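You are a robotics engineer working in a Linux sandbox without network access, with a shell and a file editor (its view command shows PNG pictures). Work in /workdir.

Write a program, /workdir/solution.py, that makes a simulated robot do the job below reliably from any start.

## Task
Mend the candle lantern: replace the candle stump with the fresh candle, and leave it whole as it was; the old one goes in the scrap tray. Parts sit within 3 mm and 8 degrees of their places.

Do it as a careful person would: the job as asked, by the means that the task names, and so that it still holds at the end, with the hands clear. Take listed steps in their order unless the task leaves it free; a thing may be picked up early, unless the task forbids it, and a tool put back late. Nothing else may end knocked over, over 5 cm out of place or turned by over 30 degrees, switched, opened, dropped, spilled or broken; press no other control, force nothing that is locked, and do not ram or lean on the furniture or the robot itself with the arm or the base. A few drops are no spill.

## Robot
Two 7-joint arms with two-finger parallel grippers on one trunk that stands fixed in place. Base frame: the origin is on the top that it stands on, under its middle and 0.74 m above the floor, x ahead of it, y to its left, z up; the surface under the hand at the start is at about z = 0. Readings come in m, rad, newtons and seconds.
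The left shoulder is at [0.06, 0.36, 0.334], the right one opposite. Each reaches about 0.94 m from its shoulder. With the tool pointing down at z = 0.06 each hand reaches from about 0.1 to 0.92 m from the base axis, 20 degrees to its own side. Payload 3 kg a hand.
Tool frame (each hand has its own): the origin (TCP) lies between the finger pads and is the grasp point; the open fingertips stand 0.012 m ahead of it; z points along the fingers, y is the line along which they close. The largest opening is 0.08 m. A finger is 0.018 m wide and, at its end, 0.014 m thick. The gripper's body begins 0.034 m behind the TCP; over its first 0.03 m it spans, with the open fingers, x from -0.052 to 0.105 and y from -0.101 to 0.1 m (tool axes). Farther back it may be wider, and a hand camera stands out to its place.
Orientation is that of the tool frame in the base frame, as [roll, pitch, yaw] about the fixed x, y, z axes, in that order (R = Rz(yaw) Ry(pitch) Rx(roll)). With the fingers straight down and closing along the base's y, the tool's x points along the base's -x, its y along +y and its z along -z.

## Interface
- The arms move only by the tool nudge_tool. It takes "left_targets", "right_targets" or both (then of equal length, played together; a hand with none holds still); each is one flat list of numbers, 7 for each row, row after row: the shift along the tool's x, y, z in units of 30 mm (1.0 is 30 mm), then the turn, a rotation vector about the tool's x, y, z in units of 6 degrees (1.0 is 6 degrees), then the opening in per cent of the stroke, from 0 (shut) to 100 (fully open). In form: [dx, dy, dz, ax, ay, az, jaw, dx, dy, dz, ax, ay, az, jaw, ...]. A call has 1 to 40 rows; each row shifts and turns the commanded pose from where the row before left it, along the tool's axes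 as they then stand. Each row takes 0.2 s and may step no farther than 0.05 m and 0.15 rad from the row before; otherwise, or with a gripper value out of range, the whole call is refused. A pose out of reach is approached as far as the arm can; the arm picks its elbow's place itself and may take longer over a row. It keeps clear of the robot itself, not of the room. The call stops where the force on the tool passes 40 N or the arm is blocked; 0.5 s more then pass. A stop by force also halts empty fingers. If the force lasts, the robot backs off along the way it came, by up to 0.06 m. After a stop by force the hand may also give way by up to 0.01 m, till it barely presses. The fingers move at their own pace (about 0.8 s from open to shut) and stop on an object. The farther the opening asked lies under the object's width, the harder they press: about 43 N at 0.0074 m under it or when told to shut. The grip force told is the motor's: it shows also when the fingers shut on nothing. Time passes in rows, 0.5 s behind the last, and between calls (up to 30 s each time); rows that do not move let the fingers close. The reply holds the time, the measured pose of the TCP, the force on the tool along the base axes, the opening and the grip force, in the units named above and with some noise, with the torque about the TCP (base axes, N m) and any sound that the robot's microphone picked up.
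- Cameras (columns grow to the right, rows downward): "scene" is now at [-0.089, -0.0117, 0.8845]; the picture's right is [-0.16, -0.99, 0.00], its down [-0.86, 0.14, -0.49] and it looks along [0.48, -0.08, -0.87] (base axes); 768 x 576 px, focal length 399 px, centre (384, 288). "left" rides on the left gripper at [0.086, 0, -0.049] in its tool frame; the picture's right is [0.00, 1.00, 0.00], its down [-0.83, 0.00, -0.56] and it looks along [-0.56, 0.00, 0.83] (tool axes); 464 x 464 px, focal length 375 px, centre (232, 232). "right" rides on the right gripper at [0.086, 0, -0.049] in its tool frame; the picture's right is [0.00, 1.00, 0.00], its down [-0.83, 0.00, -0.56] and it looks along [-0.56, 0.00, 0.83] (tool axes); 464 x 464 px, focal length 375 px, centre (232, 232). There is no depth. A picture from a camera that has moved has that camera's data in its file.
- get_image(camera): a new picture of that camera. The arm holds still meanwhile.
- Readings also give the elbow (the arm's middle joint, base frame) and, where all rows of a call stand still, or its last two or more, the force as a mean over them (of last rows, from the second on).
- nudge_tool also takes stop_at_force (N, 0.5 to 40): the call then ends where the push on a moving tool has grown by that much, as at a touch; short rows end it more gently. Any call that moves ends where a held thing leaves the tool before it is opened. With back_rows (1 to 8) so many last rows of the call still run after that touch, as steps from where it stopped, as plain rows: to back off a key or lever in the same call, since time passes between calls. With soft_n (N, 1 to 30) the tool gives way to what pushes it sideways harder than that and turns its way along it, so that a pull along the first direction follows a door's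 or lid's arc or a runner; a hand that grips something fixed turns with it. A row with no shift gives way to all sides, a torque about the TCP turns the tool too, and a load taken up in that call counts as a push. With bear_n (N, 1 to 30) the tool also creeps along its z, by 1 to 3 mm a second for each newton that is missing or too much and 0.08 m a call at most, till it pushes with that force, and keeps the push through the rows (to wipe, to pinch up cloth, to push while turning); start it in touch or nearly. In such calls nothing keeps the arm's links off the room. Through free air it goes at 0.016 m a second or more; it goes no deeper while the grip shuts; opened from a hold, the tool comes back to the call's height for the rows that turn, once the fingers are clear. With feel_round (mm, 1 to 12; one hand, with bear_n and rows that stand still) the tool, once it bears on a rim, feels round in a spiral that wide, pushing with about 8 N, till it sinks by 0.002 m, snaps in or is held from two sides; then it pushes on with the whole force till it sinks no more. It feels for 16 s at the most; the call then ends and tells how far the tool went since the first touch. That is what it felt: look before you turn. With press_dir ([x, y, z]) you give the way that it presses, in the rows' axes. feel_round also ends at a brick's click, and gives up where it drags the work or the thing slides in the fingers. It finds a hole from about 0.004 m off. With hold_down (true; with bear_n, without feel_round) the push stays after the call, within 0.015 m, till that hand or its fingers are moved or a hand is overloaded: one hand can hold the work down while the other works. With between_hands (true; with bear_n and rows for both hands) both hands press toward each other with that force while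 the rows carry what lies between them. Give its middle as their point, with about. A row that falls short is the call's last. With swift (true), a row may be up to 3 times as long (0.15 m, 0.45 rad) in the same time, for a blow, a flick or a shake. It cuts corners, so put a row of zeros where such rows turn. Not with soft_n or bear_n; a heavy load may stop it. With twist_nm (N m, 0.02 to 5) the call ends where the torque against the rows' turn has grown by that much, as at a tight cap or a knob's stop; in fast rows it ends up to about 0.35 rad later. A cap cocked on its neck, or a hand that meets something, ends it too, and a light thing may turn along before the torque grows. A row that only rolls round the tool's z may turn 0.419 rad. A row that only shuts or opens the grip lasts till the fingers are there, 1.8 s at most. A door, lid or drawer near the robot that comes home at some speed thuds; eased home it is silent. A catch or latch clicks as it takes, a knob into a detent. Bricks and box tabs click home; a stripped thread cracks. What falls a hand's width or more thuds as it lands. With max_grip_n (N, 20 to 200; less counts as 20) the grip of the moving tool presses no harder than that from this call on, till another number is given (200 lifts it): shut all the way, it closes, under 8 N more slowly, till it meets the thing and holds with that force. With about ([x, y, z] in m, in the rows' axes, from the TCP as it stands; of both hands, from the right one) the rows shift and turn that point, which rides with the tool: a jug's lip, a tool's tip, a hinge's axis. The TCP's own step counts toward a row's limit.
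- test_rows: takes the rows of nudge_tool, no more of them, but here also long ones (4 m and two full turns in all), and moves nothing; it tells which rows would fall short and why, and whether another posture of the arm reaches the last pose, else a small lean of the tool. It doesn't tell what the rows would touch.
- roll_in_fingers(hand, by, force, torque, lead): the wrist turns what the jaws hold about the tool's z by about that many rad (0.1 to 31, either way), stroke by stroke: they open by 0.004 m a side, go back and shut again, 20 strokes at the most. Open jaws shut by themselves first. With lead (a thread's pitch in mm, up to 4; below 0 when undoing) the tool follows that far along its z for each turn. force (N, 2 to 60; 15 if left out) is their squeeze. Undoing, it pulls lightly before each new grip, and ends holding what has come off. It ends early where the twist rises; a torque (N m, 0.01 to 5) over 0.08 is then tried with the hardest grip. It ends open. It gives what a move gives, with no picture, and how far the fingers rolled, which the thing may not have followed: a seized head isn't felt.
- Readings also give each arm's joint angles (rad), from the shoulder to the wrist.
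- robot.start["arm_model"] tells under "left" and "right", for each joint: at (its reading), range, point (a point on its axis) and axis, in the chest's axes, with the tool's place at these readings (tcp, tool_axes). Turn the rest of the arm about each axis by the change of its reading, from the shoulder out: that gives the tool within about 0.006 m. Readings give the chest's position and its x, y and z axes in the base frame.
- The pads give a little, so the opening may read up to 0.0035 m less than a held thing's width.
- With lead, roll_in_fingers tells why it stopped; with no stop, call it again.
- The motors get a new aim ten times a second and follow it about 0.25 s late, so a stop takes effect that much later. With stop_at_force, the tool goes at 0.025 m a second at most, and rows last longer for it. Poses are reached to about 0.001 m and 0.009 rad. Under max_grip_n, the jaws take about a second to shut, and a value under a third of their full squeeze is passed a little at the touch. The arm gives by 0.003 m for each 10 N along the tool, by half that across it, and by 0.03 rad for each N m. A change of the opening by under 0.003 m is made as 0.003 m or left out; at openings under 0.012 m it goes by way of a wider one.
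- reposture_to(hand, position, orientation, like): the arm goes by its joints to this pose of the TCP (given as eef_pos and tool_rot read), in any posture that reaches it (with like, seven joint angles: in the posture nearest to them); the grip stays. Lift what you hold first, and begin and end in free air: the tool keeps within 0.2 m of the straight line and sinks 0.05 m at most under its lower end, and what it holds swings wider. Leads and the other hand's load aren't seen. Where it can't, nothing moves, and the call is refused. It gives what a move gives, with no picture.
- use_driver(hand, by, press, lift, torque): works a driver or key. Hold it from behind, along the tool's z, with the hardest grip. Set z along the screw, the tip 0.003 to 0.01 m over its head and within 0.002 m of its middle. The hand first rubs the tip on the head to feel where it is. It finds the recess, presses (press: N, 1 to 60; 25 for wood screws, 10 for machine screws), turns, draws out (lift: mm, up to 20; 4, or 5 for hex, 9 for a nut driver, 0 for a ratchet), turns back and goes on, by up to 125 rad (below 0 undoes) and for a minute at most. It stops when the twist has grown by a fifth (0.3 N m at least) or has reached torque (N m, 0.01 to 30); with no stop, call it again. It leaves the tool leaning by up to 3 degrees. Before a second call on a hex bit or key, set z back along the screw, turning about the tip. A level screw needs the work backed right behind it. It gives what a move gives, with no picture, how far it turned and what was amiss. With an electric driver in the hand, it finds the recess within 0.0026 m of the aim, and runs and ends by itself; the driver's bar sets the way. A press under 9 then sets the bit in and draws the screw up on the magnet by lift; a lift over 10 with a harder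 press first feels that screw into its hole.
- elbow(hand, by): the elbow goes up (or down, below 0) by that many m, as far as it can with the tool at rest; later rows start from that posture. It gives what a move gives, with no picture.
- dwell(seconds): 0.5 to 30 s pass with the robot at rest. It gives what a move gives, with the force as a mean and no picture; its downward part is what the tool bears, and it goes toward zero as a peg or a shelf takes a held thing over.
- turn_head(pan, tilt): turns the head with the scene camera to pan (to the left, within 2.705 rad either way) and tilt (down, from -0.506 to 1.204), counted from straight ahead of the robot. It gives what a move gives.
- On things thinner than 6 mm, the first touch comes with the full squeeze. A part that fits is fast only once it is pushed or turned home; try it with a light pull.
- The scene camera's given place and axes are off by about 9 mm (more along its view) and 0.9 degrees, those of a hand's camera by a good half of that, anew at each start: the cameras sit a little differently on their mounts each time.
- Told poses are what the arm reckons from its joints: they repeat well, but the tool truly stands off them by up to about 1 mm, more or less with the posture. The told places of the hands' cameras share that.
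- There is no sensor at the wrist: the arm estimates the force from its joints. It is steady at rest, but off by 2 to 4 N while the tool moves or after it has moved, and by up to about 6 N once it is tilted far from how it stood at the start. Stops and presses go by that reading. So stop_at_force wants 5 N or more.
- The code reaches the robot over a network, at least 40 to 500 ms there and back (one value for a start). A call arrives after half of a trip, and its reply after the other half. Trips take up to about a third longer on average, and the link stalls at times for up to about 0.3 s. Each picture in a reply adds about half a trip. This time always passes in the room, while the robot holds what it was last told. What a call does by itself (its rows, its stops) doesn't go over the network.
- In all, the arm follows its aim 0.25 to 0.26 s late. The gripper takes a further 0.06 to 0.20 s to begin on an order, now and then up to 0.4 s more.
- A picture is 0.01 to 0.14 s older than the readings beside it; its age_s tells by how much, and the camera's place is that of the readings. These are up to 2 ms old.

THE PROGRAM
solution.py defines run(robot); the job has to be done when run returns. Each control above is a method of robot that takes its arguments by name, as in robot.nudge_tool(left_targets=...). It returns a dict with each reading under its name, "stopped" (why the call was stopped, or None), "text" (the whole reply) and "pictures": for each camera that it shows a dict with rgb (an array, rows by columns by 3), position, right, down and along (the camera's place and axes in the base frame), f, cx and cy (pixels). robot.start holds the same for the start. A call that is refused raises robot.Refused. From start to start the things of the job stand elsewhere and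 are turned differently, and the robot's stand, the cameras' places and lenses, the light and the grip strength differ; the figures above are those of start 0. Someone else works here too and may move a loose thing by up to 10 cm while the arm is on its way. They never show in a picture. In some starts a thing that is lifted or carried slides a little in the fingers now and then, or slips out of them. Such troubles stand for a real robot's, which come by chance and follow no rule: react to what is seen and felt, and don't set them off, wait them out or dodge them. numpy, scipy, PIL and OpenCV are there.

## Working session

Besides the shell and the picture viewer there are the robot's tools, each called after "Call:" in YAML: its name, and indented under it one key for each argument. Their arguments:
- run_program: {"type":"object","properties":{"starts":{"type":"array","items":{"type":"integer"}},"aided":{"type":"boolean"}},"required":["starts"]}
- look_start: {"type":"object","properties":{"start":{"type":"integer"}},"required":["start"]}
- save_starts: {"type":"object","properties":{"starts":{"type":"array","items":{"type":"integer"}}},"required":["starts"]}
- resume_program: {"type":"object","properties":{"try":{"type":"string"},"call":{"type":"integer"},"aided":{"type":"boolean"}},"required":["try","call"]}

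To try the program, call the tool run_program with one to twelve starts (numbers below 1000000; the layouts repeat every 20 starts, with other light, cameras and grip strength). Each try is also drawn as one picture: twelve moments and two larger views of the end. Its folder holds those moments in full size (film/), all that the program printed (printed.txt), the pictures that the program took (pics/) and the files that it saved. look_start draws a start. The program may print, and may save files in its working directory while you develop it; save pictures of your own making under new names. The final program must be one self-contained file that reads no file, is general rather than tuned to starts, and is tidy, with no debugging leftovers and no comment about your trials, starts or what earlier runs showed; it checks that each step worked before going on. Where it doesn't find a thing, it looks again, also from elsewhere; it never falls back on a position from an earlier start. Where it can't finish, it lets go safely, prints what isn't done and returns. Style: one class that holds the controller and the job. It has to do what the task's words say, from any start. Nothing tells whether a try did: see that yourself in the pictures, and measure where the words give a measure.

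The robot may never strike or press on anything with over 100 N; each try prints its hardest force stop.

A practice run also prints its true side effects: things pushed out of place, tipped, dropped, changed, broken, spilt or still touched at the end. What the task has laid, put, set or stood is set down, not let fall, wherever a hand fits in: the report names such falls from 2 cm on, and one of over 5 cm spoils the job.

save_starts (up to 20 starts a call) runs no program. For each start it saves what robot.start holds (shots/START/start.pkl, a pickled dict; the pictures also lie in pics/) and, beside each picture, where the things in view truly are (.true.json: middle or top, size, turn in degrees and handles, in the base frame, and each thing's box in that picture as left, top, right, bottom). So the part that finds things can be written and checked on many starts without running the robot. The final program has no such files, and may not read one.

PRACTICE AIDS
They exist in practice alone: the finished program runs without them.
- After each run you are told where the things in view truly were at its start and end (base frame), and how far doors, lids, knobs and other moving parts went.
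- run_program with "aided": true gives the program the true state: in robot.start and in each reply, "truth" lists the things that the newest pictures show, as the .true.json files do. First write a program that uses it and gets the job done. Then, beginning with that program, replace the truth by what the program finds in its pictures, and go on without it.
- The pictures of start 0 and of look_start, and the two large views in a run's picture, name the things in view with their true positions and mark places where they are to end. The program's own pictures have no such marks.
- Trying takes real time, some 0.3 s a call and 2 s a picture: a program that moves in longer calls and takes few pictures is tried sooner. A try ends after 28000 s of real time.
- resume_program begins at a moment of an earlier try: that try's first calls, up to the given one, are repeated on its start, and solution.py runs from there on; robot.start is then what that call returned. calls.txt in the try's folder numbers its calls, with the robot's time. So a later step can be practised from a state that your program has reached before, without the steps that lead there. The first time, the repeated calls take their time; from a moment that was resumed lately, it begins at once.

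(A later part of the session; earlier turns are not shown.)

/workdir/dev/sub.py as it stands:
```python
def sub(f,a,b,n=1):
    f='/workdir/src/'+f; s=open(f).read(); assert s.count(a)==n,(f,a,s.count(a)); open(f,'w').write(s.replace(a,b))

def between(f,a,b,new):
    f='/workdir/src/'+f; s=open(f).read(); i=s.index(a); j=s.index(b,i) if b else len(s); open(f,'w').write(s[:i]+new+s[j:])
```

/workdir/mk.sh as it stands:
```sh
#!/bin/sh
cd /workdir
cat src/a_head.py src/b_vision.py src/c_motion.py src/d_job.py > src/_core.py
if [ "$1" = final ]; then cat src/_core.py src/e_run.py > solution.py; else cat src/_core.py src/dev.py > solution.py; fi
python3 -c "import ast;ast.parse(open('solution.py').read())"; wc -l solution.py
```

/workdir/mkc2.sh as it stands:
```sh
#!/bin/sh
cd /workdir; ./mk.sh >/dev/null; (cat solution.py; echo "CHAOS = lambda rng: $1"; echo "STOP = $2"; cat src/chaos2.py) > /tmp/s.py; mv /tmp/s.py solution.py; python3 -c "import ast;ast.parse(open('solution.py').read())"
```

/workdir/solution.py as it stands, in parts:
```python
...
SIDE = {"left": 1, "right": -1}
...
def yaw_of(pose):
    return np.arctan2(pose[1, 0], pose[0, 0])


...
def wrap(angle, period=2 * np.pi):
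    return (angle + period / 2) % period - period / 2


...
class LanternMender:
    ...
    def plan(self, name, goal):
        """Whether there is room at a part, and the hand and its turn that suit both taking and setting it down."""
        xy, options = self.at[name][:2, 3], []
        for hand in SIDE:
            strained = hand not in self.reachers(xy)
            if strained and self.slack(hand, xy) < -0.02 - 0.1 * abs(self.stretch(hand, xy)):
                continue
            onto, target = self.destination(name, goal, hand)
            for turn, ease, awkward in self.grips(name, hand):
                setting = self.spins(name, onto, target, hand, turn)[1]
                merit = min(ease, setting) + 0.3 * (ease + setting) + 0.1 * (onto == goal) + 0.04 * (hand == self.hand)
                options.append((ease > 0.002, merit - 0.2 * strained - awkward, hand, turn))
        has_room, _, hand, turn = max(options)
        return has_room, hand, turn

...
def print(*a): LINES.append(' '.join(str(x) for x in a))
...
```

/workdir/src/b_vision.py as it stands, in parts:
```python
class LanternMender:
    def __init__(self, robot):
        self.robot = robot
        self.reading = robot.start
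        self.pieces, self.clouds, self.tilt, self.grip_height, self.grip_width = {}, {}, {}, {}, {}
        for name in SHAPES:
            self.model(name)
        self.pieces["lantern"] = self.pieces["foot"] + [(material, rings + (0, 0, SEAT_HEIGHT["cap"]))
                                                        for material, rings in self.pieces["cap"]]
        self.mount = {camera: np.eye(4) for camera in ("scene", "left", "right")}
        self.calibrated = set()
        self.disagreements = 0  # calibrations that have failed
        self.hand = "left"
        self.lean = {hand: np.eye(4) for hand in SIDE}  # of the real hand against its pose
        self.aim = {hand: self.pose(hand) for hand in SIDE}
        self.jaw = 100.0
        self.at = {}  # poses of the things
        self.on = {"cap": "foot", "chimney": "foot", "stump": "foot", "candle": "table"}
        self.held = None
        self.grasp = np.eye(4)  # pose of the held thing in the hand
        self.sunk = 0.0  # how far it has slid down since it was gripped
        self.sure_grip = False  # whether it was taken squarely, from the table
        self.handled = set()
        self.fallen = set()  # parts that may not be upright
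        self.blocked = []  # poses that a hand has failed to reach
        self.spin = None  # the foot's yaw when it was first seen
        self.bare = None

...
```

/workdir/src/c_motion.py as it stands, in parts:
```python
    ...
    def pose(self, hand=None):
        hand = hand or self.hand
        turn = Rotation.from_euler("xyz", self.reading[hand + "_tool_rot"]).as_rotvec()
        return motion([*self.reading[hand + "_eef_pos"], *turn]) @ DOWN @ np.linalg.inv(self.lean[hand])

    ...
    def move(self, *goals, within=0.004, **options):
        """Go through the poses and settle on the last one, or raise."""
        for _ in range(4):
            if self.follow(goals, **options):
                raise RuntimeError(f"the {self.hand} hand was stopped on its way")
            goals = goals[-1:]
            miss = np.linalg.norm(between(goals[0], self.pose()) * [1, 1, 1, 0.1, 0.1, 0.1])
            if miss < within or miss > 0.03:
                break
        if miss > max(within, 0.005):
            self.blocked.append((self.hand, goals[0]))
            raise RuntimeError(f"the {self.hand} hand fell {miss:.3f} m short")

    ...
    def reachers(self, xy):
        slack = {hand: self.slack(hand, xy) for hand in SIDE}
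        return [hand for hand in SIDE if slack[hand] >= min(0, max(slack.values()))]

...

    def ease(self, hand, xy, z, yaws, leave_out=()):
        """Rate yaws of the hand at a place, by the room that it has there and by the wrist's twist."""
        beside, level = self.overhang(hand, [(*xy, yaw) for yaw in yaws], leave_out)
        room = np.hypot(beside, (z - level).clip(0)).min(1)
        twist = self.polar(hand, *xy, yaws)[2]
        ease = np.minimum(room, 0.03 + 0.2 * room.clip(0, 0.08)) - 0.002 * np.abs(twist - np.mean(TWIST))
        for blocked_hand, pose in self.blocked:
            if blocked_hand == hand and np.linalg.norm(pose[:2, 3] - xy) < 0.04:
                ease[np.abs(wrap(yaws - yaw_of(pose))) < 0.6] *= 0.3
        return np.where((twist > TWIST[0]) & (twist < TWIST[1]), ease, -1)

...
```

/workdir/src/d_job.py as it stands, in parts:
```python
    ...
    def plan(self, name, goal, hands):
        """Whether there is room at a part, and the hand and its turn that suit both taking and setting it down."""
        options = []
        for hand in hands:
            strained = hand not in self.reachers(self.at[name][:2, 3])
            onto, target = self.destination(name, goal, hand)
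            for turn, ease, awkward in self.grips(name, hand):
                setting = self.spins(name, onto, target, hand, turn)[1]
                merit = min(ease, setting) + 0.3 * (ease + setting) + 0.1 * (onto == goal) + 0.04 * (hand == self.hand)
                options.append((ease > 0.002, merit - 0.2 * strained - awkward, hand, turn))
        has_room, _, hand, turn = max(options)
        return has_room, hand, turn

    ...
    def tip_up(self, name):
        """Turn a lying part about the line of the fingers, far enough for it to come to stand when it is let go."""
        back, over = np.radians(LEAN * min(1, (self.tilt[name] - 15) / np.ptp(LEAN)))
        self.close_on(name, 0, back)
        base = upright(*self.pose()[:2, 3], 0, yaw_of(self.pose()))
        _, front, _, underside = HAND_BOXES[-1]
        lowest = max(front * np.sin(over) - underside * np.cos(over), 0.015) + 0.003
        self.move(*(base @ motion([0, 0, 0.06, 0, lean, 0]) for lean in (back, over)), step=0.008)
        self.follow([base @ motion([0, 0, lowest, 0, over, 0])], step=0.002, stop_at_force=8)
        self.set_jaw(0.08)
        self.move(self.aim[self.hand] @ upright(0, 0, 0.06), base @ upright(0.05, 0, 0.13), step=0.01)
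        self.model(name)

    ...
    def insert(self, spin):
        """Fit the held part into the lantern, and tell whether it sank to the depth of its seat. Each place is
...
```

```bash
cd /workdir && python3 - <<'E'
import sys; sys.path.insert(0,'dev')
from sub import *
sub('c_motion.py','''        for blocked_hand, pose in self.blocked:
            if blocked_hand == hand and np.linalg.norm(pose[:2, 3] - xy) < 0.04:
                ease[np.abs(wrap(yaws - yaw_of(pose))) < 0.6] *= 0.3
''','''        for yaw in self.failed_yaws(hand, xy):
            ease[np.abs(wrap(yaws - yaw)) < 0.6] *= 0.3
''')
sub('c_motion.py','''    def ease(self, hand''','''    def failed_yaws(self, hand, xy):
        return [yaw_of(pose) for pose in self.blocked[hand] if np.linalg.norm(pose[:2, 3] - xy) < 0.04]

    def ease(self, hand''')
sub('c_motion.py','self.blocked.append((self.hand, goals[0]))','self.blocked[self.hand].append(goals[0])')
sub('b_vision.py','''self.blocked = []  # poses that a hand has failed to reach''','''self.blocked = {hand: [] for hand in SIDE}  # poses that it has failed to reach''')
sub('d_job.py','''        options = []
        for hand in hands:
            strained = hand not in self.reachers(self.at[name][:2, 3])
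''','''        xy, options = self.at[name][:2, 3], []
        for hand in hands:
            strain = 0.2 * (hand not in self.reachers(xy)) + 0.1 * len(self.failed_yaws(hand, xy))
''')
sub('d_job.py','merit - 0.2 * strained - awkward','merit - strain - awkward')
E
./mkc2.sh "[('candle','foot',0.1,rng.uniform(1.1,1.4))] + [('candle','',0,0.2)] * int(rng.integers(2))" False; tail -1 solution.py
```

```text
Dev = Chaos
```

Call:
run_program:
  starts: [240,243,245,247,251,254]
  aided: true

```text
start 240: the program ran to its end; ended at 617 s after 322 calls; force stops 0; side effects: none; picture: runs/038_start240/film.png
truly, at the start (base frame, m): lantern foot middle [0.251, 0.001, 0.013], turned -43.0 degrees; fresh candle middle [0.362, 0.239, 0.032], turned 156.0 degrees; glass chimney middle [0.251, 0.001, 0.104], turned -43.0 degrees; smoke cap middle [0.251, 0.001, 0.209], turned -43.0 degrees; candle stump middle [0.251, 0.001, 0.045], turned -43.0 degrees; scrap tray top [0.31, -0.36, 0.004], turned -90.0 degrees; leaflet middle [0.604, 0.012, 0.133], turned -72.0 degrees
truly, at the end (base frame, m): lantern foot middle [0.25, 0.002, 0.013], turned -43.0 degrees; fresh candle middle [0.249, 0.002, 0.048], turned 137.0 degrees; glass chimney middle [0.249, 0.003, 0.104], turned -44.0 degrees; smoke cap middle [0.249, 0.002, 0.209], turned -38.0 degrees; candle stump middle [0.31, -0.335, 0.033], turned -149.0 degrees; scrap tray top [0.31, -0.361, 0.004], turned -90.0 degrees

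start 243: the program ran to its end; ended at 730 s after 361 calls; force stops 0; side effects: none; picture: runs/038_start243/film.png
truly, at the start (base frame, m): lantern foot middle [0.211, 0.102, 0.013], turned -108.0 degrees; fresh candle middle [0.34, 0.306, 0.032], turned -11.0 degrees; glass chimney middle [0.211, 0.102, 0.104], turned -108.0 degrees; smoke cap middle [0.211, 0.102, 0.209], turned -108.0 degrees; candle stump middle [0.211, 0.102, 0.045], turned -108.0 degrees; scrap tray top [0.26, -0.26, 0.004], turned -90.0 degrees; leaflet middle [0.57, 0.098, 0.133], turned -93.0 degrees
truly, at the end (base frame, m): lantern foot middle [0.211, 0.103, 0.013], turned -108.0 degrees; fresh candle middle [0.211, 0.103, 0.048], turned -108.0 degrees; glass chimney middle [0.212, 0.103, 0.104], turned -107.0 degrees; smoke cap middle [0.212, 0.103, 0.209], turned -106.0 degrees; candle stump middle [0.262, -0.259, 0.033], turned -164.0 degrees; scrap tray top [0.26, -0.26, 0.004], turned -90.0 degrees

start 245: the program ran to its end; ended at 686 s after 295 calls; force stops 0; side effects: none; picture: runs/038_start245/film.png
truly, at the start (base frame, m): lantern foot middle [0.288, 0.037, 0.013], turned -98.0 degrees; fresh candle middle [0.267, 0.263, 0.032], turned -138.0 degrees; glass chimney middle [0.288, 0.037, 0.104], turned -98.0 degrees; smoke cap middle [0.288, 0.037, 0.209], turned -98.0 degrees; candle stump middle [0.288, 0.037, 0.045], turned -98.0 degrees; scrap tray top [0.26, -0.26, 0.004], turned -90.0 degrees; leaflet middle [0.575, -0.046, 0.133], turned -93.0 degrees
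truly, at the end (base frame, m): lantern foot middle [0.288, 0.037, 0.013], turned -98.0 degrees; fresh candle middle [0.289, 0.036, 0.048], turned 82.0 degrees; glass chimney middle [0.288, 0.037, 0.104], turned -98.0 degrees; smoke cap middle [0.289, 0.036, 0.209], turned -98.0 degrees; candle stump middle [0.262, -0.26, 0.033], turned -166.0 degrees; scrap tray top [0.26, -0.26, 0.004], turned -90.0 degrees; leaflet middle [0.575, -0.046, 0.133], turned -93.0 degrees

start 247: the program ran to its end; ended at 800 s after 348 calls; force stops 0; side effects: none; picture: runs/038_start247/film.png
truly, at the start (base frame, m): lantern foot middle [0.322, -0.012, 0.013], turned -102.0 degrees; fresh candle middle [0.345, 0.255, 0.032], turned -117.0 degrees; glass chimney middle [0.322, -0.012, 0.104], turned -102.0 degrees; smoke cap middle [0.322, -0.012, 0.209], turned -102.0 degrees; candle stump middle [0.322, -0.012, 0.045], turned -102.0 degrees; scrap tray top [0.31, -0.31, 0.004], turned -90.0 degrees; leaflet middle [0.564, 0.026, 0.133], turned -89.0 degrees
truly, at the end (base frame, m): lantern foot middle [0.322, -0.012, 0.013], turned -102.0 degrees; fresh candle middle [0.322, -0.013, 0.048], turned 78.0 degrees; glass chimney middle [0.322, -0.011, 0.104], turned -101.0 degrees; smoke cap middle [0.323, -0.011, 0.209], turned -101.0 degrees; candle stump middle [0.31, -0.31, 0.033], turned -165.0 degrees; scrap tray top [0.31, -0.31, 0.004], turned -90.0 degrees; leaflet middle [0.564, 0.026, 0.133], turned -89.0 degrees

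start 251: the program ran to its end; ended at 633 s after 328 calls; force stops 0; side effects: none; picture: runs/038_start251/film.png
truly, at the start (base frame, m): lantern foot middle [0.429, 0.055, 0.013], turned -19.0 degrees; fresh candle middle [0.299, 0.194, 0.032], turned 138.0 degrees; glass chimney middle [0.429, 0.055, 0.104], turned -19.0 degrees; smoke cap middle [0.429, 0.055, 0.209], turned -19.0 degrees; candle stump middle [0.429, 0.055, 0.045], turned -19.0 degrees; scrap tray top [0.31, -0.31, 0.004], turned -90.0 degrees; leaflet middle [0.625, -0.063, 0.133], turned -91.0 degrees
truly, at the end (base frame, m): lantern foot middle [0.429, 0.055, 0.013], turned -19.0 degrees; fresh candle middle [0.429, 0.054, 0.048], turned 160.0 degrees; glass chimney middle [0.43, 0.055, 0.104], turned -20.0 degrees; smoke cap middle [0.43, 0.054, 0.209], turned -16.0 degrees; candle stump middle [0.312, -0.309, 0.033], turned -165.0 degrees; scrap tray top [0.31, -0.31, 0.004], turned -90.0 degrees; leaflet middle [0.625, -0.063, 0.133], turned -91.0 degrees

start 254: the program ran to its end; ended at 640 s after 365 calls; force stops 1, the hardest at 46 N; side effects: none; picture: runs/038_start254/film.png
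truly, at the start (base frame, m): lantern foot middle [0.164, -0.001, 0.013], turned -84.0 degrees; fresh candle middle [0.364, 0.265, 0.032], turned -97.0 degrees; glass chimney middle [0.164, -0.001, 0.104], turned -84.0 degrees; smoke cap middle [0.164, -0.001, 0.209], turned -84.0 degrees; candle stump middle [0.164, -0.001, 0.045], turned -84.0 degrees; scrap tray top [0.31, -0.31, 0.004], turned -90.0 degrees; leaflet middle [0.572, 0.017, 0.133], turned -108.0 degrees
truly, at the end (base frame, m): lantern foot middle [0.164, -0.001, 0.013], turned -84.0 degrees; fresh candle middle [0.164, 0.0, 0.048], turned -84.0 degrees; glass chimney middle [0.166, -0.001, 0.104], turned -84.0 degrees; smoke cap middle [0.165, -0.001, 0.209], turned -84.0 degrees; candle stump middle [0.311, -0.309, 0.033], turned -75.0 degrees; scrap tray top [0.31, -0.31, 0.004], turned -90.0 degrees
```

```bash
cd /workdir && for s in 240 243 245 247 251 254; do echo "#### $s"; grep -h "TIP\|NOTE\|STOP\|Bringing\|Stopped\|CHAOS\|sink\|TRUE MOVE" runs/038_start$s/dev.txt | cut -c1-190 | head -30; done
```

```text
#### 240
   [88] t=192.7 STOP stopped in row 14 (left hand): the held thing left the tool; the commanded pose is now the z 0.0939 gap 0.0012
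Bringing the stump to the tray: the stump slipped out of the fingers.
   [110] t=237.4 STOP stopped in row 7 (left hand): the held thing left the tool; the commanded pose is now the  z 0.0939 gap 0.0
Bringing the stump to the tray: the stump slipped out of the fingers.
   [163] CHAOS drop ('candle', 'foot', 0.1, 1.3789842642437804) [430.5 496.   99.9]
Bringing the candle to the foot: the candle slipped out of the fingers.
   [185] CHAOS laid [357.7 105.2] 4.984692802329893
Bringing the candle to the foot: laid.
   [209] TIP candle left 95 [0.4 0.5] (np.float64(0.4122221205451766), np.float64(0.41471773483886754), np.float64(-2.2472762975506875))
   [219] !!! TRUE MOVE candle [435. 519.  28.] -> [438. 527.  54.] yaw -180 tilt 95 15 hand [438.3 525.5  60.4] gap 0.0499
   [220] !!! TRUE MOVE candle [438. 527.  54.] -> [438. 526.  38.] yaw 0 tilt 15 15 hand [437.6 524.8  45.1] gap 0.0499
   [221] !!! TRUE MOVE candle [438. 526.  38.] -> [437. 523.  32.] yaw 0 tilt 15 0 hand [437.6 524.9  45. ] gap 0.08
#### 243
   [164] CHAOS drop ('candle', 'foot', 0.1, 1.114452456901998) [ 467.  -511.4  101.9]
Bringing the candle to the foot: the candle slipped out of the fingers.
   [215] TIP candle right 95 [ 0.4 -0.5] (np.float64(0.42090899223837436), np.float64(-0.4230558957604435), np.float64(-1.2004794130860543))
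   [225] !!! TRUE MOVE candle [ 448. -530.   28.] -> [ 444. -535.   56.] yaw 0 tilt 95 15 hand [ 445.5 -533.1   60.3] gap 0.0499
   [226] !!! TRUE MOVE candle [ 444. -535.   56.] -> [ 444. -534.   38.] yaw 0 tilt 15 15 hand [ 445.5 -532.4   43. ] gap 0.0499
   [227] !!! TRUE MOVE candle [ 444. -534.   38.] -> [ 447. -531.   32.] yaw 0 tilt 15 0 hand [ 445.5 -532.4   43. ] gap 0.08
#### 245
   [134] CHAOS drop ('candle', 'foot', 0.1, 1.280864309229824) [ 462.8 -514.8  101.1]
Bringing the candle to the foot: the candle slipped out of the fingers.
   [163] TIP candle right 95 [ 0.4 -0.5] (np.float64(0.42925690753726575), np.float64(-0.4368549725787273), np.float64(-1.9975490433233136))
   [174] !!! TRUE MOVE candle [ 450. -537.   28.] -> [ 450. -545.   54.] yaw 1 tilt 95 15 hand [ 449.  -543.3   59.7] gap 0.0499
   [175] !!! TRUE MOVE candle [ 450. -545.   54.] -> [ 450. -545.   38.] yaw -1 tilt 15 14 hand [ 449.2 -543.2   44.2] gap 0.0499
   [176] !!! TRUE MOVE candle [ 450. -545.   38.] -> [ 450. -542.   32.] yaw 1 tilt 14 0 hand [ 450.2 -542.8   44.2] gap 0.0799
   [257] !!! TRUE MOVE cap [410. 420.  26.] -> [358. 428.  26.] yaw -1 tilt 0 0 hand [411.8 419.9 101.5] gap 0.0799
Bringing the cap to the foot: the cap has moved by 0.054 m.
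#### 247
   [134] CHAOS drop ('candle', 'foot', 0.1, 1.2290421406629342) [ 512.5 -463.8  102. ]
Bringing the candle to the foot: the candle slipped out of the fingers.
   [184] TIP candle right 95 [ 0.5 -0.5] (np.float64(0.46672605578564064), np.float64(-0.3015573424006306), np.float64(-1.610402319150884))
   [194] !!! TRUE MOVE candle [ 506. -495.   28.] -> [ 505. -501.   55.] yaw -180 tilt 95 15 hand [ 506.2 -498.6   59.8] gap 0.0499
   [195] !!! TRUE MOVE candle [ 505. -501.   55.] -> [ 505. -501.   38.] yaw 0 tilt 15 15 hand [ 505.9 -498.9   43.2] gap 0.0499
   [196] !!! TRUE MOVE candle [ 505. -501.   38.] -> [ 506. -498.   32.] yaw 0 tilt 15 0 hand [ 505.9 -498.9   43.1] gap 0.08
   [288] t=683.0 STOP stopped in row 3 (left hand): the held thing left the tool; the commanded pose is now the  z 0.069 gap 0.0
Bringing the cap to the foot: the cap slipped out of the fingers.
   [309] t=728.2 STOP stopped in row 15 (left hand): the held thing left the tool; the commanded pose is now the z 0.1147 gap 0.0
Bringing the cap to the foot: the cap slipped out of the fingers.
#### 251
   [145] CHAOS drop ('candle', 'foot', 0.1, 1.2683167815462526) [ 471.9 -516.9  101. ]
Bringing the candle to the foot: the candle slipped out of the fingers.
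   [195] TIP candle right 95 [ 0.5 -0.5] (np.float64(0.43623048850963675), np.float64(-0.4355754270806668), np.float64(-1.4755972043730727))
   [204] !!! TRUE MOVE candle [ 458. -539.   28.] -> [ 456. -546.   56.] yaw -180 tilt 95 15 hand [ 456.6 -543.8   61.2] gap 0.0498
   [205] !!! TRUE MOVE candle [ 456. -546.   56.] -> [ 455. -546.   39.] yaw 0 tilt 15 15 hand [ 456.1 -544.1   44.1] gap 0.0498
   [206] !!! TRUE MOVE candle [ 455. -546.   39.] -> [ 456. -543.   32.] yaw 0 tilt 15 0 hand [ 456.1 -544.1   44. ] gap 0.0798
#### 254
   [118] CHAOS drop ('candle', 'foot', 0.1, 1.2821126241336103) [565.5 480.  101.6]
Bringing the candle to the foot: the candle slipped out of the fingers.
   [148] TIP candle left 95 [0.6 0.5] (np.float64(0.533847372907985), np.float64(0.283601832665699), np.float64(-2.1122557661608776))
   [158] !!! TRUE MOVE candle [572. 504.  28.] -> [577. 519.  30.] yaw -178 tilt 95 88 hand [574.3 509.6  65.5] gap 0.0498
   [160] t=328.1 STOP stopped in row 1 (left hand): the force on the tool passed its limit at 46 N (the readings z 0.0654 gap 0.0495
   [160] !!! TRUE MOVE candle [577. 520.  29.] -> [577. 519.  29.] yaw -3 tilt 90 90 hand [575.  510.5  65.4] gap 0.0495
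Bringing the candle to the foot: the left hand was stopped on its way.
   [161] !!! TRUE MOVE candle [577. 519.  29.] -> [578. 522.  28.] yaw -177 tilt 90 95 hand [575.1 510.5  65. ] gap 0.08
   [165] TIP candle left 95 [0.6 0.5] (np.float64(0.5453661235391949), np.float64(0.31075353383033316), np.float64(-2.1054720864880467))
   [177] !!! TRUE MOVE candle [579. 522.  28.] -> [581. 529.  55.] yaw -178 tilt 95 15 hand [580.7 526.5  60.7] gap 0.05
   [178] !!! TRUE MOVE candle [581. 529.  55.] -> [580. 529.  38.] yaw -1 tilt 15 14 hand [579.6 526.7  44.1] gap 0.05
   [179] !!! TRUE MOVE candle [580. 529.  38.] -> [579. 527.  32.] yaw 1 tilt 14 0 hand [579.8 526.7  44.2] gap 0.08
   [272] !!! TRUE MOVE chimney [375. 509.  88.] -> [322. 528.  88.] yaw 0 tilt 0 0 hand [375.9 507.9 224.3] gap 0.08
   [273] !!! TRUE MOVE chimney [322. 528.  88.] -> [291. 539.  88.] yaw 0 tilt 0 0 hand [375.8 508.  224.2] gap 0.08
Bringing the chimney to the foot: the chimney has moved by 0.090 m.
```

```bash
cd /workdir && python3 - <<'E'
import sys; sys.path.insert(0,'dev')
from sub import *
sub('d_job.py','''for lean in (back, over)), step=0.008)''','''for lean in (back, over)), step=0.008, stop_at_force=20)''')
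E
./mkc2.sh "[('cap','table',0.1,rng.uniform(1.2,1.4))]" True; awk 'length>120' src/_core.py; tail -1 solution.py
```

```text
Dev = Chaos
```

Call:
run_program:
  starts: [260,264,268,269,271,279]
  aided: true

```text
start 260: the program ran to its end; ended at 192 s after 82 calls; force stops 0; side effects: none; picture: runs/039_start260/film.png
truly, at the start (base frame, m): lantern foot middle [0.251, 0.001, 0.013], turned -43.0 degrees; fresh candle middle [0.362, 0.239, 0.032], turned 156.0 degrees; glass chimney middle [0.251, 0.001, 0.104], turned -43.0 degrees; smoke cap middle [0.251, 0.001, 0.209], turned -43.0 degrees; candle stump middle [0.251, 0.001, 0.045], turned -43.0 degrees; scrap tray top [0.31, -0.36, 0.004], turned -90.0 degrees; leaflet middle [0.604, 0.012, 0.133], turned -72.0 degrees
truly, at the end (base frame, m): lantern foot middle [0.251, 0.001, 0.013], turned -43.0 degrees; fresh candle middle [0.362, 0.239, 0.032], turned 156.0 degrees; glass chimney middle [0.251, 0.001, 0.104], turned -43.0 degrees; smoke cap middle [0.516, 0.493, 0.026], turned 0.0 degrees; candle stump middle [0.251, 0.001, 0.045], turned -43.0 degrees; scrap tray top [0.31, -0.36, 0.004], turned -90.0 degrees

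start 264: the program ran to its end; ended at 137 s after 64 calls; force stops 0; side effects: none; picture: runs/039_start264/film.png
truly, at the start (base frame, m): lantern foot middle [0.37, -0.111, 0.013], turned -42.0 degrees; fresh candle middle [0.337, 0.09, 0.032], turned 134.0 degrees; glass chimney middle [0.37, -0.111, 0.104], turned -42.0 degrees; smoke cap middle [0.37, -0.111, 0.209], turned -42.0 degrees; candle stump middle [0.37, -0.111, 0.045], turned -42.0 degrees; scrap tray top [0.31, -0.41, 0.004], turned -90.0 degrees; scrap tray middle [0.31, -0.41, 0.013], turned -90.0 degrees; leaflet middle [0.617, 0.0, 0.133], turned -100.0 degrees
truly, at the end (base frame, m): lantern foot middle [0.37, -0.111, 0.013], turned -42.0 degrees; fresh candle middle [0.337, 0.09, 0.032], turned 134.0 degrees; glass chimney middle [0.37, -0.111, 0.104], turned -42.0 degrees; smoke cap middle [0.491, 0.377, 0.026], turned -72.0 degrees; candle stump middle [0.37, -0.111, 0.045], turned -42.0 degrees; scrap tray top [0.31, -0.41, 0.004], turned -90.0 degrees

start 268: the program ran to its end; ended at 223 s after 85 calls; force stops 0; side effects: none; picture: runs/039_start268/film.png
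truly, at the start (base frame, m): lantern foot middle [0.362, 0.271, 0.013], turned -97.0 degrees; fresh candle middle [0.248, 0.109, 0.032], turned 177.0 degrees; glass chimney middle [0.362, 0.271, 0.104], turned -97.0 degrees; smoke cap middle [0.362, 0.271, 0.209], turned -97.0 degrees; candle stump middle [0.362, 0.271, 0.045], turned -97.0 degrees; scrap tray top [0.31, -0.21, 0.004], turned -90.0 degrees; leaflet middle [0.596, 0.158, 0.133], turned -96.0 degrees
truly, at the end (base frame, m): lantern foot middle [0.362, 0.271, 0.013], turned -97.0 degrees; fresh candle middle [0.248, 0.109, 0.032], turned 177.0 degrees; glass chimney middle [0.362, 0.271, 0.104], turned -97.0 degrees; smoke cap middle [0.549, -0.331, 0.026], turned -91.0 degrees; candle stump middle [0.362, 0.271, 0.045], turned -97.0 degrees; scrap tray top [0.31, -0.21, 0.004], turned -90.0 degrees

start 269: the program ran to its end; ended at 333 s after 145 calls; force stops 0; side effects: none; picture: runs/039_start269/film.png
truly, at the start (base frame, m): lantern foot middle [0.355, 0.017, 0.013], turned -13.0 degrees; fresh candle middle [0.367, 0.185, 0.032], turned 137.0 degrees; glass chimney middle [0.355, 0.017, 0.104], turned -13.0 degrees; smoke cap middle [0.355, 0.017, 0.209], turned -13.0 degrees; candle stump middle [0.355, 0.017, 0.045], turned -13.0 degrees; scrap tray top [0.31, -0.31, 0.004], turned -90.0 degrees; leaflet middle [0.579, -0.059, 0.133], turned -81.0 degrees
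truly, at the end (base frame, m): lantern foot middle [0.355, 0.017, 0.013], turned -13.0 degrees; fresh candle middle [0.367, 0.185, 0.032], turned 137.0 degrees; glass chimney middle [0.355, 0.017, 0.104], turned -13.0 degrees; smoke cap middle [0.531, 0.435, 0.026], turned -83.0 degrees; candle stump middle [0.355, 0.017, 0.045], turned -13.0 degrees; scrap tray top [0.31, -0.31, 0.004], turned -90.0 degrees

start 271: the program ran to its end; ended at 202 s after 81 calls; force stops 0; side effects: none; picture: runs/039_start271/film.png
truly, at the start (base frame, m): lantern foot middle [0.429, 0.055, 0.013], turned -19.0 degrees; fresh candle middle [0.299, 0.194, 0.032], turned 138.0 degrees; glass chimney middle [0.429, 0.055, 0.104], turned -19.0 degrees; smoke cap middle [0.429, 0.055, 0.209], turned -19.0 degrees; candle stump middle [0.429, 0.055, 0.045], turned -19.0 degrees; scrap tray top [0.31, -0.31, 0.004], turned -90.0 degrees; leaflet middle [0.625, -0.063, 0.133], turned -91.0 degrees
truly, at the end (base frame, m): lantern foot middle [0.429, 0.055, 0.013], turned -19.0 degrees; fresh candle middle [0.299, 0.194, 0.032], turned 138.0 degrees; glass chimney middle [0.429, 0.055, 0.104], turned -19.0 degrees; smoke cap middle [0.494, 0.404, 0.026], turned 150.0 degrees; candle stump middle [0.429, 0.055, 0.045], turned -19.0 degrees; scrap tray top [0.31, -0.31, 0.004], turned -90.0 degrees

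start 279: the program ran to its end; ended at 271 s after 130 calls; force stops 0; side effects: none; picture: runs/039_start279/film.png
truly, at the start (base frame, m): lantern foot middle [0.309, 0.109, 0.013], turned -42.0 degrees; fresh candle middle [0.336, 0.259, 0.032], turned -58.0 degrees; glass chimney middle [0.309, 0.109, 0.104], turned -42.0 degrees; smoke cap middle [0.309, 0.109, 0.209], turned -42.0 degrees; candle stump middle [0.309, 0.109, 0.045], turned -42.0 degrees; scrap tray top [0.26, -0.26, 0.004], turned -90.0 degrees; leaflet middle [0.58, 0.061, 0.133], turned -95.0 degrees
truly, at the end (base frame, m): lantern foot middle [0.309, 0.109, 0.013], turned -42.0 degrees; fresh candle middle [0.336, 0.259, 0.032], turned -58.0 degrees; glass chimney middle [0.309, 0.109, 0.104], turned -42.0 degrees; smoke cap middle [0.47, 0.535, 0.026], turned -74.0 degrees; candle stump middle [0.309, 0.109, 0.045], turned -42.0 degrees; scrap tray top [0.26, -0.26, 0.004], turned -90.0 degrees
```

```bash
cd /workdir && for s in 260 264 268 269 271 279; do echo "#### $s"; grep -h "TIP\|NOTE\|STOP\|Bringing\|Stopped\|CHAOS\|sink" runs/039_start$s/dev.txt | cut -c1-170 | head -12; done; ./mk.sh final; awk 'length>120' solution.py; grep -n "open(\|pickle\|Chaos\|Dev\b\|truth" solution.py; python3 -m pyflakes solution.py 2>&1 | head
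```

```text
#### 260
   [38] CHAOS drop ('cap', 'table', 0.1, 1.2666296298043151) [481.4 486.   98.6]
Bringing the cap to the table: the cap slipped out of the fingers.
   [65] TIP cap left 130 [0.5 0.5] (np.float64(0.46986981914494375), np.float64(0.33469919507617796), np.float64(-1.3662471779615042))
Stopped: enough.
#### 264
   [38] t=97.5 STOP stopped in row 1 (left hand): the held thing left the tool; the commanded pose is now the  z 0.1 gap 0.0
Bringing the cap to the table: the cap slipped out of the fingers.
Stopped: enough.
#### 268
   [41] CHAOS drop ('cap', 'table', 0.1, 1.3242547909572528) [ 561.7 -323.9  102.7]
Bringing the cap to the table: the cap slipped out of the fingers.
   [67] TIP cap right 130 [ 0.6 -0.4] (np.float64(0.49344787969179843), np.float64(0.009115850179977417), np.float64(-1.7365142126381237))
Stopped: enough.
#### 269
   [39] CHAOS drop ('cap', 'table', 0.1, 1.2819641262444637) [519.5 429.8  99.6]
Bringing the cap to the table: the cap slipped out of the fingers.
   [45] TIP cap left 48 [0.5 0.4] (np.float64(0.4652744011835141), np.float64(0.1328541748941028), np.float64(-1.5852848325827376))
Bringing the cap to the table: the cap doesn't lie as it seemed to.
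   [51] TIP cap left 48 [0.5 0.4] (np.float64(0.46489317874377595), np.float64(0.13244128073599498), np.float64(-1.5335214033927422))
Bringing the cap to the table: the cap doesn't lie as it seemed to.
Bringing the cap to the table: the cap doesn't lie as it seemed to.
Bringing the cap to the table: the cap doesn't lie as it seemed to.
   [69] TIP cap left 48 [0.5 0.4] (np.float64(0.4647615186783456), np.float64(0.13257823995300388), np.float64(-1.5337425301759398))
   [129] TIP cap left 130 [0.5 0.5] (np.float64(0.48184823501652646), np.float64(0.2059312107783192), np.float64(-1.4664223858620624))
Stopped: enough.
#### 271
   [37] CHAOS drop ('cap', 'table', 0.1, 1.3428682123492903) [496.3 401.8  99.7]
Bringing the cap to the table: the cap slipped out of the fingers.
   [64] TIP cap left 130 [0.5 0.4] (np.float64(0.4391601932648704), np.float64(0.16000742758272796), np.float64(-1.7525478999034294))
Stopped: enough.
#### 279
   [42] NOTE the left wrist leant on something, up to 7 N 
   [42] CHAOS drop ('cap', 'table', 0.1, 1.3531415564889797) [457.6 519.1  98.9]
Bringing the cap to the table: the cap slipped out of the fingers.
   [112] TIP cap left 130 [0.5 0.6] (np.float64(0.4378246503149485), np.float64(0.4583917872552538), np.float64(-1.1053783444853198))
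Stopped: enough.
1166 solution.py
python3.13: No module named pyflakes
```

```bash
cd /workdir && cp solution.py final_v4.py && python3 - <<'E'
import ast,re,collections
src=open('solution.py').read(); t=ast.parse(src)
names=[n.name for n in ast.walk(t) if isinstance(n,ast.FunctionDef)]+[x.id for n in t.body if isinstance(n,ast.Assign) for x in n.targets]+[a.asname or a.name for n in t.body if isinstance(n,(ast.Import,ast.ImportFrom)) for a in n.names]
print('unused:',[n for n in names if len(re.findall(r'\b'+n+r'\b',src))<2])
attrs=collections.Counter(re.findall(r'self\.(\w+)',src)); print('attrs once:',[a for a,c in attrs.items() if c<2 and a not in names])
for f in ast.walk(t):
    if isinstance(f,ast.FunctionDef):
        st={n.id for n in ast.walk(f) if isinstance(n,ast.Name) and isinstance(n.ctx,ast.Store)}|{a.arg for a in f.args.args}
        ld={n.id for n in ast.walk(f) if isinstance(n,ast.Name) and isinstance(n.ctx,ast.Load)}
        if st-ld-{'_','self'}: print(f.name,st-ld-{'_','self'})
E
tail -8 solution.py
```

```text
unused: ['__init__']
attrs once: []
                self.lift_to(max(self.pose()[2, 3], CRUISE + 0.08))
                return
            except RuntimeError as trouble:
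                print(f"While withdrawing: {trouble}.")


def run(robot):
    LanternMender(robot).mend()
```

Call:
run_program:
  starts: [5000,5001,5002,5003,5004,5005,5006,5007,5008,5009,5010,5011]

```text
start 5000: the program ran to its end; ended at 367 s after 225 calls; force stops 0; side effects: none; picture: runs/040_start5000/film.png
truly, at the start (base frame, m): lantern foot middle [0.251, 0.001, 0.013], turned -43.0 degrees; fresh candle middle [0.362, 0.24, 0.032], turned 156.0 degrees; glass chimney middle [0.251, 0.001, 0.104], turned -43.0 degrees; smoke cap middle [0.251, 0.001, 0.209], turned -43.0 degrees; candle stump middle [0.251, 0.001, 0.045], turned -43.0 degrees; scrap tray top [0.31, -0.36, 0.004], turned -90.0 degrees; leaflet middle [0.604, 0.012, 0.133], turned -72.0 degrees
truly, at the end (base frame, m): lantern foot middle [0.251, 0.001, 0.013], turned -43.0 degrees; fresh candle middle [0.251, 0.001, 0.048], turned 48.0 degrees; glass chimney middle [0.251, 0.0, 0.104], turned -42.0 degrees; smoke cap middle [0.251, 0.001, 0.209], turned -42.0 degrees; candle stump middle [0.31, -0.334, 0.033], turned -60.0 degrees; scrap tray top [0.31, -0.36, 0.004], turned -90.0 degrees
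The lantern is whole again with the fresh candle; the stump is in the scrap tray.

start 5001: the program ran to its end; ended at 404 s after 239 calls; force stops 0; side effects: none; picture: runs/040_start5001/film.png
truly, at the start (base frame, m): lantern foot middle [0.349, -0.02, 0.013], turned -151.0 degrees; fresh candle middle [0.194, 0.221, 0.032], turned -85.0 degrees; glass chimney middle [0.349, -0.02, 0.104], turned -151.0 degrees; smoke cap middle [0.349, -0.02, 0.209], turned -151.0 degrees; candle stump middle [0.349, -0.02, 0.045], turned -151.0 degrees; scrap tray top [0.26, -0.31, 0.004], turned -90.0 degrees; leaflet middle [0.583, -0.128, 0.133], turned -84.0 degrees
truly, at the end (base frame, m): lantern foot middle [0.349, -0.02, 0.013], turned -151.0 degrees; fresh candle middle [0.349, -0.02, 0.048], turned -152.0 degrees; glass chimney middle [0.35, -0.02, 0.104], turned -152.0 degrees; smoke cap middle [0.35, -0.019, 0.209], turned -152.0 degrees; candle stump middle [0.261, -0.274, 0.033], turned 135.0 degrees; scrap tray top [0.26, -0.31, 0.004], turned -90.0 degrees; leaflet middle [0.583, -0.128, 0.133], turned -84.0 degrees
The lantern is whole again with the fresh candle; the stump is in the scrap tray.

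start 5002: the program ran to its end; ended at 392 s after 245 calls; force stops 0; side effects: none; picture: runs/040_start5002/film.png
truly, at the start (base frame, m): lantern foot middle [0.394, 0.107, 0.013], turned -97.0 degrees; fresh candle middle [0.22, 0.229, 0.032], turned 24.0 degrees; glass chimney middle [0.394, 0.107, 0.104], turned -97.0 degrees; smoke cap middle [0.394, 0.107, 0.209], turned -97.0 degrees; candle stump middle [0.394, 0.107, 0.045], turned -97.0 degrees; scrap tray top [0.31, -0.21, 0.004], turned -90.0 degrees; leaflet middle [0.615, 0.141, 0.133], turned -89.0 degrees
truly, at the end (base frame, m): lantern foot middle [0.394, 0.107, 0.013], turned -97.0 degrees; fresh candle middle [0.394, 0.106, 0.048], turned -96.0 degrees; glass chimney middle [0.394, 0.107, 0.104], turned -100.0 degrees; smoke cap middle [0.394, 0.107, 0.209], turned -97.0 degrees; candle stump middle [0.31, -0.175, 0.033], turned -134.0 degrees; scrap tray top [0.31, -0.21, 0.004], turned -90.0 degrees; leaflet middle [0.615, 0.141, 0.133], turned -89.0 degrees
Bringing the chimney to the foot: the chimney slipped out of the fingers.
The lantern is whole again with the fresh candle; the stump is in the scrap tray.

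start 5003: the program ran to its end; ended at 548 s after 306 calls; force stops 0; side effects: none; picture: runs/040_start5003/film.png
truly, at the start (base frame, m): lantern foot middle [0.211, 0.102, 0.013], turned -108.0 degrees; fresh candle middle [0.34, 0.306, 0.032], turned -11.0 degrees; glass chimney middle [0.211, 0.102, 0.104], turned -108.0 degrees; smoke cap middle [0.211, 0.102, 0.209], turned -108.0 degrees; candle stump middle [0.211, 0.102, 0.045], turned -108.0 degrees; scrap tray top [0.26, -0.26, 0.004], turned -90.0 degrees; leaflet middle [0.57, 0.098, 0.133], turned -93.0 degrees
truly, at the end (base frame, m): lantern foot middle [0.211, 0.103, 0.013], turned -109.0 degrees; fresh candle middle [0.211, 0.102, 0.048], turned 71.0 degrees; glass chimney middle [0.211, 0.103, 0.104], turned -108.0 degrees; smoke cap middle [0.211, 0.103, 0.209], turned -114.0 degrees; candle stump middle [0.261, -0.26, 0.033], turned 105.0 degrees; scrap tray top [0.26, -0.26, 0.004], turned -90.0 degrees
The cap doesn't sink into its seat; taking a new grip.
The lantern is whole again with the fresh candle; the stump is in the scrap tray.

start 5004: the program ran to its end; ended at 402 s after 197 calls; force stops 0; side effects: none; picture: runs/040_start5004/film.png
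truly, at the start (base frame, m): lantern foot middle [0.37, -0.111, 0.013], turned -42.0 degrees; fresh candle middle [0.337, 0.09, 0.032], turned 134.0 degrees; glass chimney middle [0.37, -0.111, 0.104], turned -42.0 degrees; smoke cap middle [0.37, -0.111, 0.209], turned -42.0 degrees; candle stump middle [0.37, -0.111, 0.045], turned -42.0 degrees; scrap tray top [0.31, -0.41, 0.004], turned -90.0 degrees; leaflet middle [0.617, 0.0, 0.133], turned -100.0 degrees
truly, at the end (base frame, m): lantern foot middle [0.371, -0.111, 0.013], turned -42.0 degrees; fresh candle middle [0.37, -0.111, 0.048], turned 138.0 degrees; glass chimney middle [0.37, -0.11, 0.104], turned -42.0 degrees; smoke cap middle [0.37, -0.111, 0.209], turned -43.0 degrees; candle stump middle [0.311, -0.373, 0.033], turned -135.0 degrees; scrap tray top [0.31, -0.41, 0.004], turned -90.0 degrees; leaflet middle [0.617, 0.0, 0.133], turned -100.0 degrees
The lantern is whole again with the fresh candle; the stump is in the scrap tray.

start 5005: the program ran to its end; ended at 465 s after 234 calls; force stops 0; side effects: none; picture: runs/040_start5005/film.png
truly, at the start (base frame, m): lantern foot middle [0.288, 0.037, 0.013], turned -98.0 degrees; fresh candle middle [0.268, 0.263, 0.032], turned -138.0 degrees; glass chimney middle [0.288, 0.037, 0.104], turned -98.0 degrees; smoke cap middle [0.288, 0.037, 0.209], turned -98.0 degrees; candle stump middle [0.288, 0.037, 0.045], turned -98.0 degrees; scrap tray top [0.26, -0.26, 0.004], turned -90.0 degrees; leaflet middle [0.575, -0.046, 0.133], turned -93.0 degrees
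truly, at the end (base frame, m): lantern foot middle [0.293, 0.035, 0.013], turned -98.0 degrees; fresh candle middle [0.292, 0.035, 0.048], turned 171.0 degrees; glass chimney middle [0.292, 0.035, 0.104], turned -100.0 degrees; smoke cap middle [0.293, 0.035, 0.209], turned -99.0 degrees; candle stump middle [0.259, -0.26, 0.033], turned -165.0 degrees; scrap tray top [0.26, -0.26, 0.004], turned -90.0 degrees; leaflet middle [0.575, -0.046, 0.133], turned -93.0 degrees
Bringing the stump to the tray: the stump slipped out of the fingers.
The lantern is whole again with the fresh candle; the stump is in the scrap tray.

start 5006: the program ran to its end; ended at 654 s after 416 calls; force stops 0; side effects: none; picture: runs/040_start5006/film.png
truly, at the start (base frame, m): lantern foot middle [0.277, 0.003, 0.013], turned -50.0 degrees; fresh candle middle [0.253, 0.222, 0.032], turned 171.0 degrees; glass chimney middle [0.277, 0.003, 0.104], turned -50.0 degrees; smoke cap middle [0.277, 0.003, 0.209], turned -50.0 degrees; candle stump middle [0.277, 0.003, 0.045], turned -50.0 degrees; scrap tray top [0.26, -0.26, 0.004], turned -90.0 degrees; leaflet middle [0.544, 0.077, 0.133], turned -100.0 degrees
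truly, at the end (base frame, m): lantern foot middle [0.277, 0.003, 0.013], turned -50.0 degrees; fresh candle middle [0.277, 0.002, 0.048], turned 130.0 degrees; glass chimney middle [0.278, 0.003, 0.104], turned -49.0 degrees; smoke cap middle [0.278, 0.003, 0.209], turned -50.0 degrees; candle stump middle [0.26, -0.262, 0.033], turned -166.0 degrees; scrap tray top [0.26, -0.26, 0.004], turned -90.0 degrees; leaflet middle [0.544, 0.077, 0.133], turned -100.0 degrees
The candle doesn't sink into its seat; taking a new grip.
Bringing the candle to the foot: the candle has moved by 0.096 m.
The lantern is whole again with the fresh candle; the stump is in the scrap tray.

start 5007: the program ran to its end; ended at 422 s after 251 calls; force stops 0; side effects: none; picture: runs/040_start5007/film.png
truly, at the start (base frame, m): lantern foot middle [0.322, -0.012, 0.013], turned -102.0 degrees; fresh candle middle [0.345, 0.255, 0.032], turned -117.0 degrees; glass chimney middle [0.322, -0.012, 0.104], turned -102.0 degrees; smoke cap middle [0.322, -0.012, 0.209], turned -102.0 degrees; candle stump middle [0.322, -0.012, 0.045], turned -102.0 degrees; scrap tray top [0.31, -0.31, 0.004], turned -90.0 degrees; leaflet middle [0.564, 0.026, 0.133], turned -89.0 degrees
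truly, at the end (base frame, m): lantern foot middle [0.322, -0.012, 0.013], turned -102.0 degrees; fresh candle middle [0.323, -0.012, 0.048], turned 78.0 degrees; glass chimney middle [0.321, -0.012, 0.104], turned -102.0 degrees; smoke cap middle [0.322, -0.013, 0.209], turned -102.0 degrees; candle stump middle [0.312, -0.31, 0.033], turned -75.0 degrees; scrap tray top [0.31, -0.31, 0.004], turned -90.0 degrees; leaflet middle [0.564, 0.026, 0.133], turned -89.0 degrees
Bringing the chimney to the foot: the chimney has moved by 0.084 m.
The lantern is whole again with the fresh candle; the stump is in the scrap tray.

start 5008: the program ran to its end; ended at 356 s after 201 calls; force stops 0; side effects: none; picture: runs/040_start5008/film.png
truly, at the start (base frame, m): lantern foot middle [0.362, 0.271, 0.013], turned -97.0 degrees; fresh candle middle [0.248, 0.109, 0.032], turned 177.0 degrees; glass chimney middle [0.362, 0.271, 0.104], turned -97.0 degrees; smoke cap middle [0.362, 0.271, 0.209], turned -97.0 degrees; candle stump middle [0.362, 0.271, 0.045], turned -97.0 degrees; scrap tray top [0.31, -0.21, 0.004], turned -90.0 degrees; leaflet middle [0.596, 0.158, 0.133], turned -96.0 degrees
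truly, at the end (base frame, m): lantern foot middle [0.362, 0.272, 0.013], turned -97.0 degrees; fresh candle middle [0.362, 0.271, 0.048], turned 173.0 degrees; glass chimney middle [0.361, 0.273, 0.104], turned -96.0 degrees; smoke cap middle [0.361, 0.272, 0.209], turned -96.0 degrees; candle stump middle [0.311, -0.173, 0.033], turned 135.0 degrees; scrap tray top [0.31, -0.21, 0.004], turned -90.0 degrees; leaflet middle [0.596, 0.158, 0.133], turned -96.0 degrees
The lantern is whole again with the fresh candle; the stump is in the scrap tray.

start 5009: the program ran to its end; ended at 393 s after 251 calls; force stops 0; side effects: none; picture: runs/040_start5009/film.png
truly, at the start (base frame, m): lantern foot middle [0.355, 0.017, 0.013], turned -13.0 degrees; fresh candle middle [0.367, 0.185, 0.032], turned 137.0 degrees; glass chimney middle [0.355, 0.017, 0.104], turned -13.0 degrees; smoke cap middle [0.355, 0.017, 0.209], turned -13.0 degrees; candle stump middle [0.355, 0.017, 0.045], turned -13.0 degrees; scrap tray top [0.31, -0.31, 0.004], turned -90.0 degrees; leaflet middle [0.579, -0.059, 0.133], turned -81.0 degrees
truly, at the end (base frame, m): lantern foot middle [0.355, 0.017, 0.013], turned -13.0 degrees; fresh candle middle [0.354, 0.017, 0.048], turned 167.0 degrees; glass chimney middle [0.354, 0.016, 0.104], turned -35.0 degrees; smoke cap middle [0.353, 0.016, 0.209], turned -13.0 degrees; candle stump middle [0.311, -0.31, 0.033], turned -76.0 degrees; scrap tray top [0.31, -0.31, 0.004], turned -90.0 degrees; leaflet middle [0.579, -0.059, 0.133], turned -81.0 degrees
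Bringing the candle to the foot: the candle has moved by 0.083 m.
Bringing the chimney to the foot: the chimney slipped out of the fingers.
The lantern is whole again with the fresh candle; the stump is in the scrap tray.

start 5010: the program ran to its end; ended at 596 s after 261 calls; force stops 0; side effects: none; picture: runs/040_start5010/film.png
truly, at the start (base frame, m): lantern foot middle [0.176, -0.106, 0.013], turned -114.0 degrees; fresh candle middle [0.316, 0.174, 0.032], turned -78.0 degrees; glass chimney middle [0.176, -0.106, 0.104], turned -114.0 degrees; smoke cap middle [0.176, -0.106, 0.209], turned -114.0 degrees; candle stump middle [0.176, -0.106, 0.045], turned -114.0 degrees; leaflet middle [0.524, -0.14, 0.133], turned -109.0 degrees
truly, at the end (base frame, m): lantern foot middle [0.176, -0.106, 0.013], turned -114.0 degrees; fresh candle middle [0.176, -0.106, 0.048], turned -113.0 degrees; glass chimney middle [0.176, -0.105, 0.104], turned -113.0 degrees; smoke cap middle [0.177, -0.106, 0.209], turned -116.0 degrees; candle stump middle [0.261, -0.375, 0.033], turned -46.0 degrees; scrap tray top [0.26, -0.41, 0.004], turned -90.0 degrees
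Bringing the candle to the foot: the candle has moved by 0.099 m.
The lantern is whole again with the fresh candle; the stump is in the scrap tray.

start 5011: the program ran to its end; ended at 449 s after 242 calls; force stops 0; side effects: none; picture: runs/040_start5011/film.png
truly, at the start (base frame, m): lantern foot middle [0.429, 0.055, 0.013], turned -19.0 degrees; fresh candle middle [0.299, 0.194, 0.032], turned 138.0 degrees; glass chimney middle [0.429, 0.055, 0.104], turned -19.0 degrees; smoke cap middle [0.429, 0.055, 0.209], turned -19.0 degrees; candle stump middle [0.429, 0.055, 0.045], turned -19.0 degrees; scrap tray top [0.31, -0.31, 0.004], turned -90.0 degrees; leaflet middle [0.625, -0.063, 0.133], turned -91.0 degrees
truly, at the end (base frame, m): lantern foot middle [0.429, 0.055, 0.013], turned -19.0 degrees; fresh candle middle [0.429, 0.055, 0.048], turned 71.0 degrees; glass chimney middle [0.43, 0.055, 0.104], turned -19.0 degrees; smoke cap middle [0.43, 0.056, 0.209], turned -19.0 degrees; candle stump middle [0.311, -0.309, 0.033], turned -164.0 degrees; scrap tray top [0.31, -0.31, 0.004], turned -90.0 degrees; leaflet middle [0.625, -0.063, 0.133], turned -91.0 degrees
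The lantern is whole again with the fresh candle; the stump is in the scrap tray.
```

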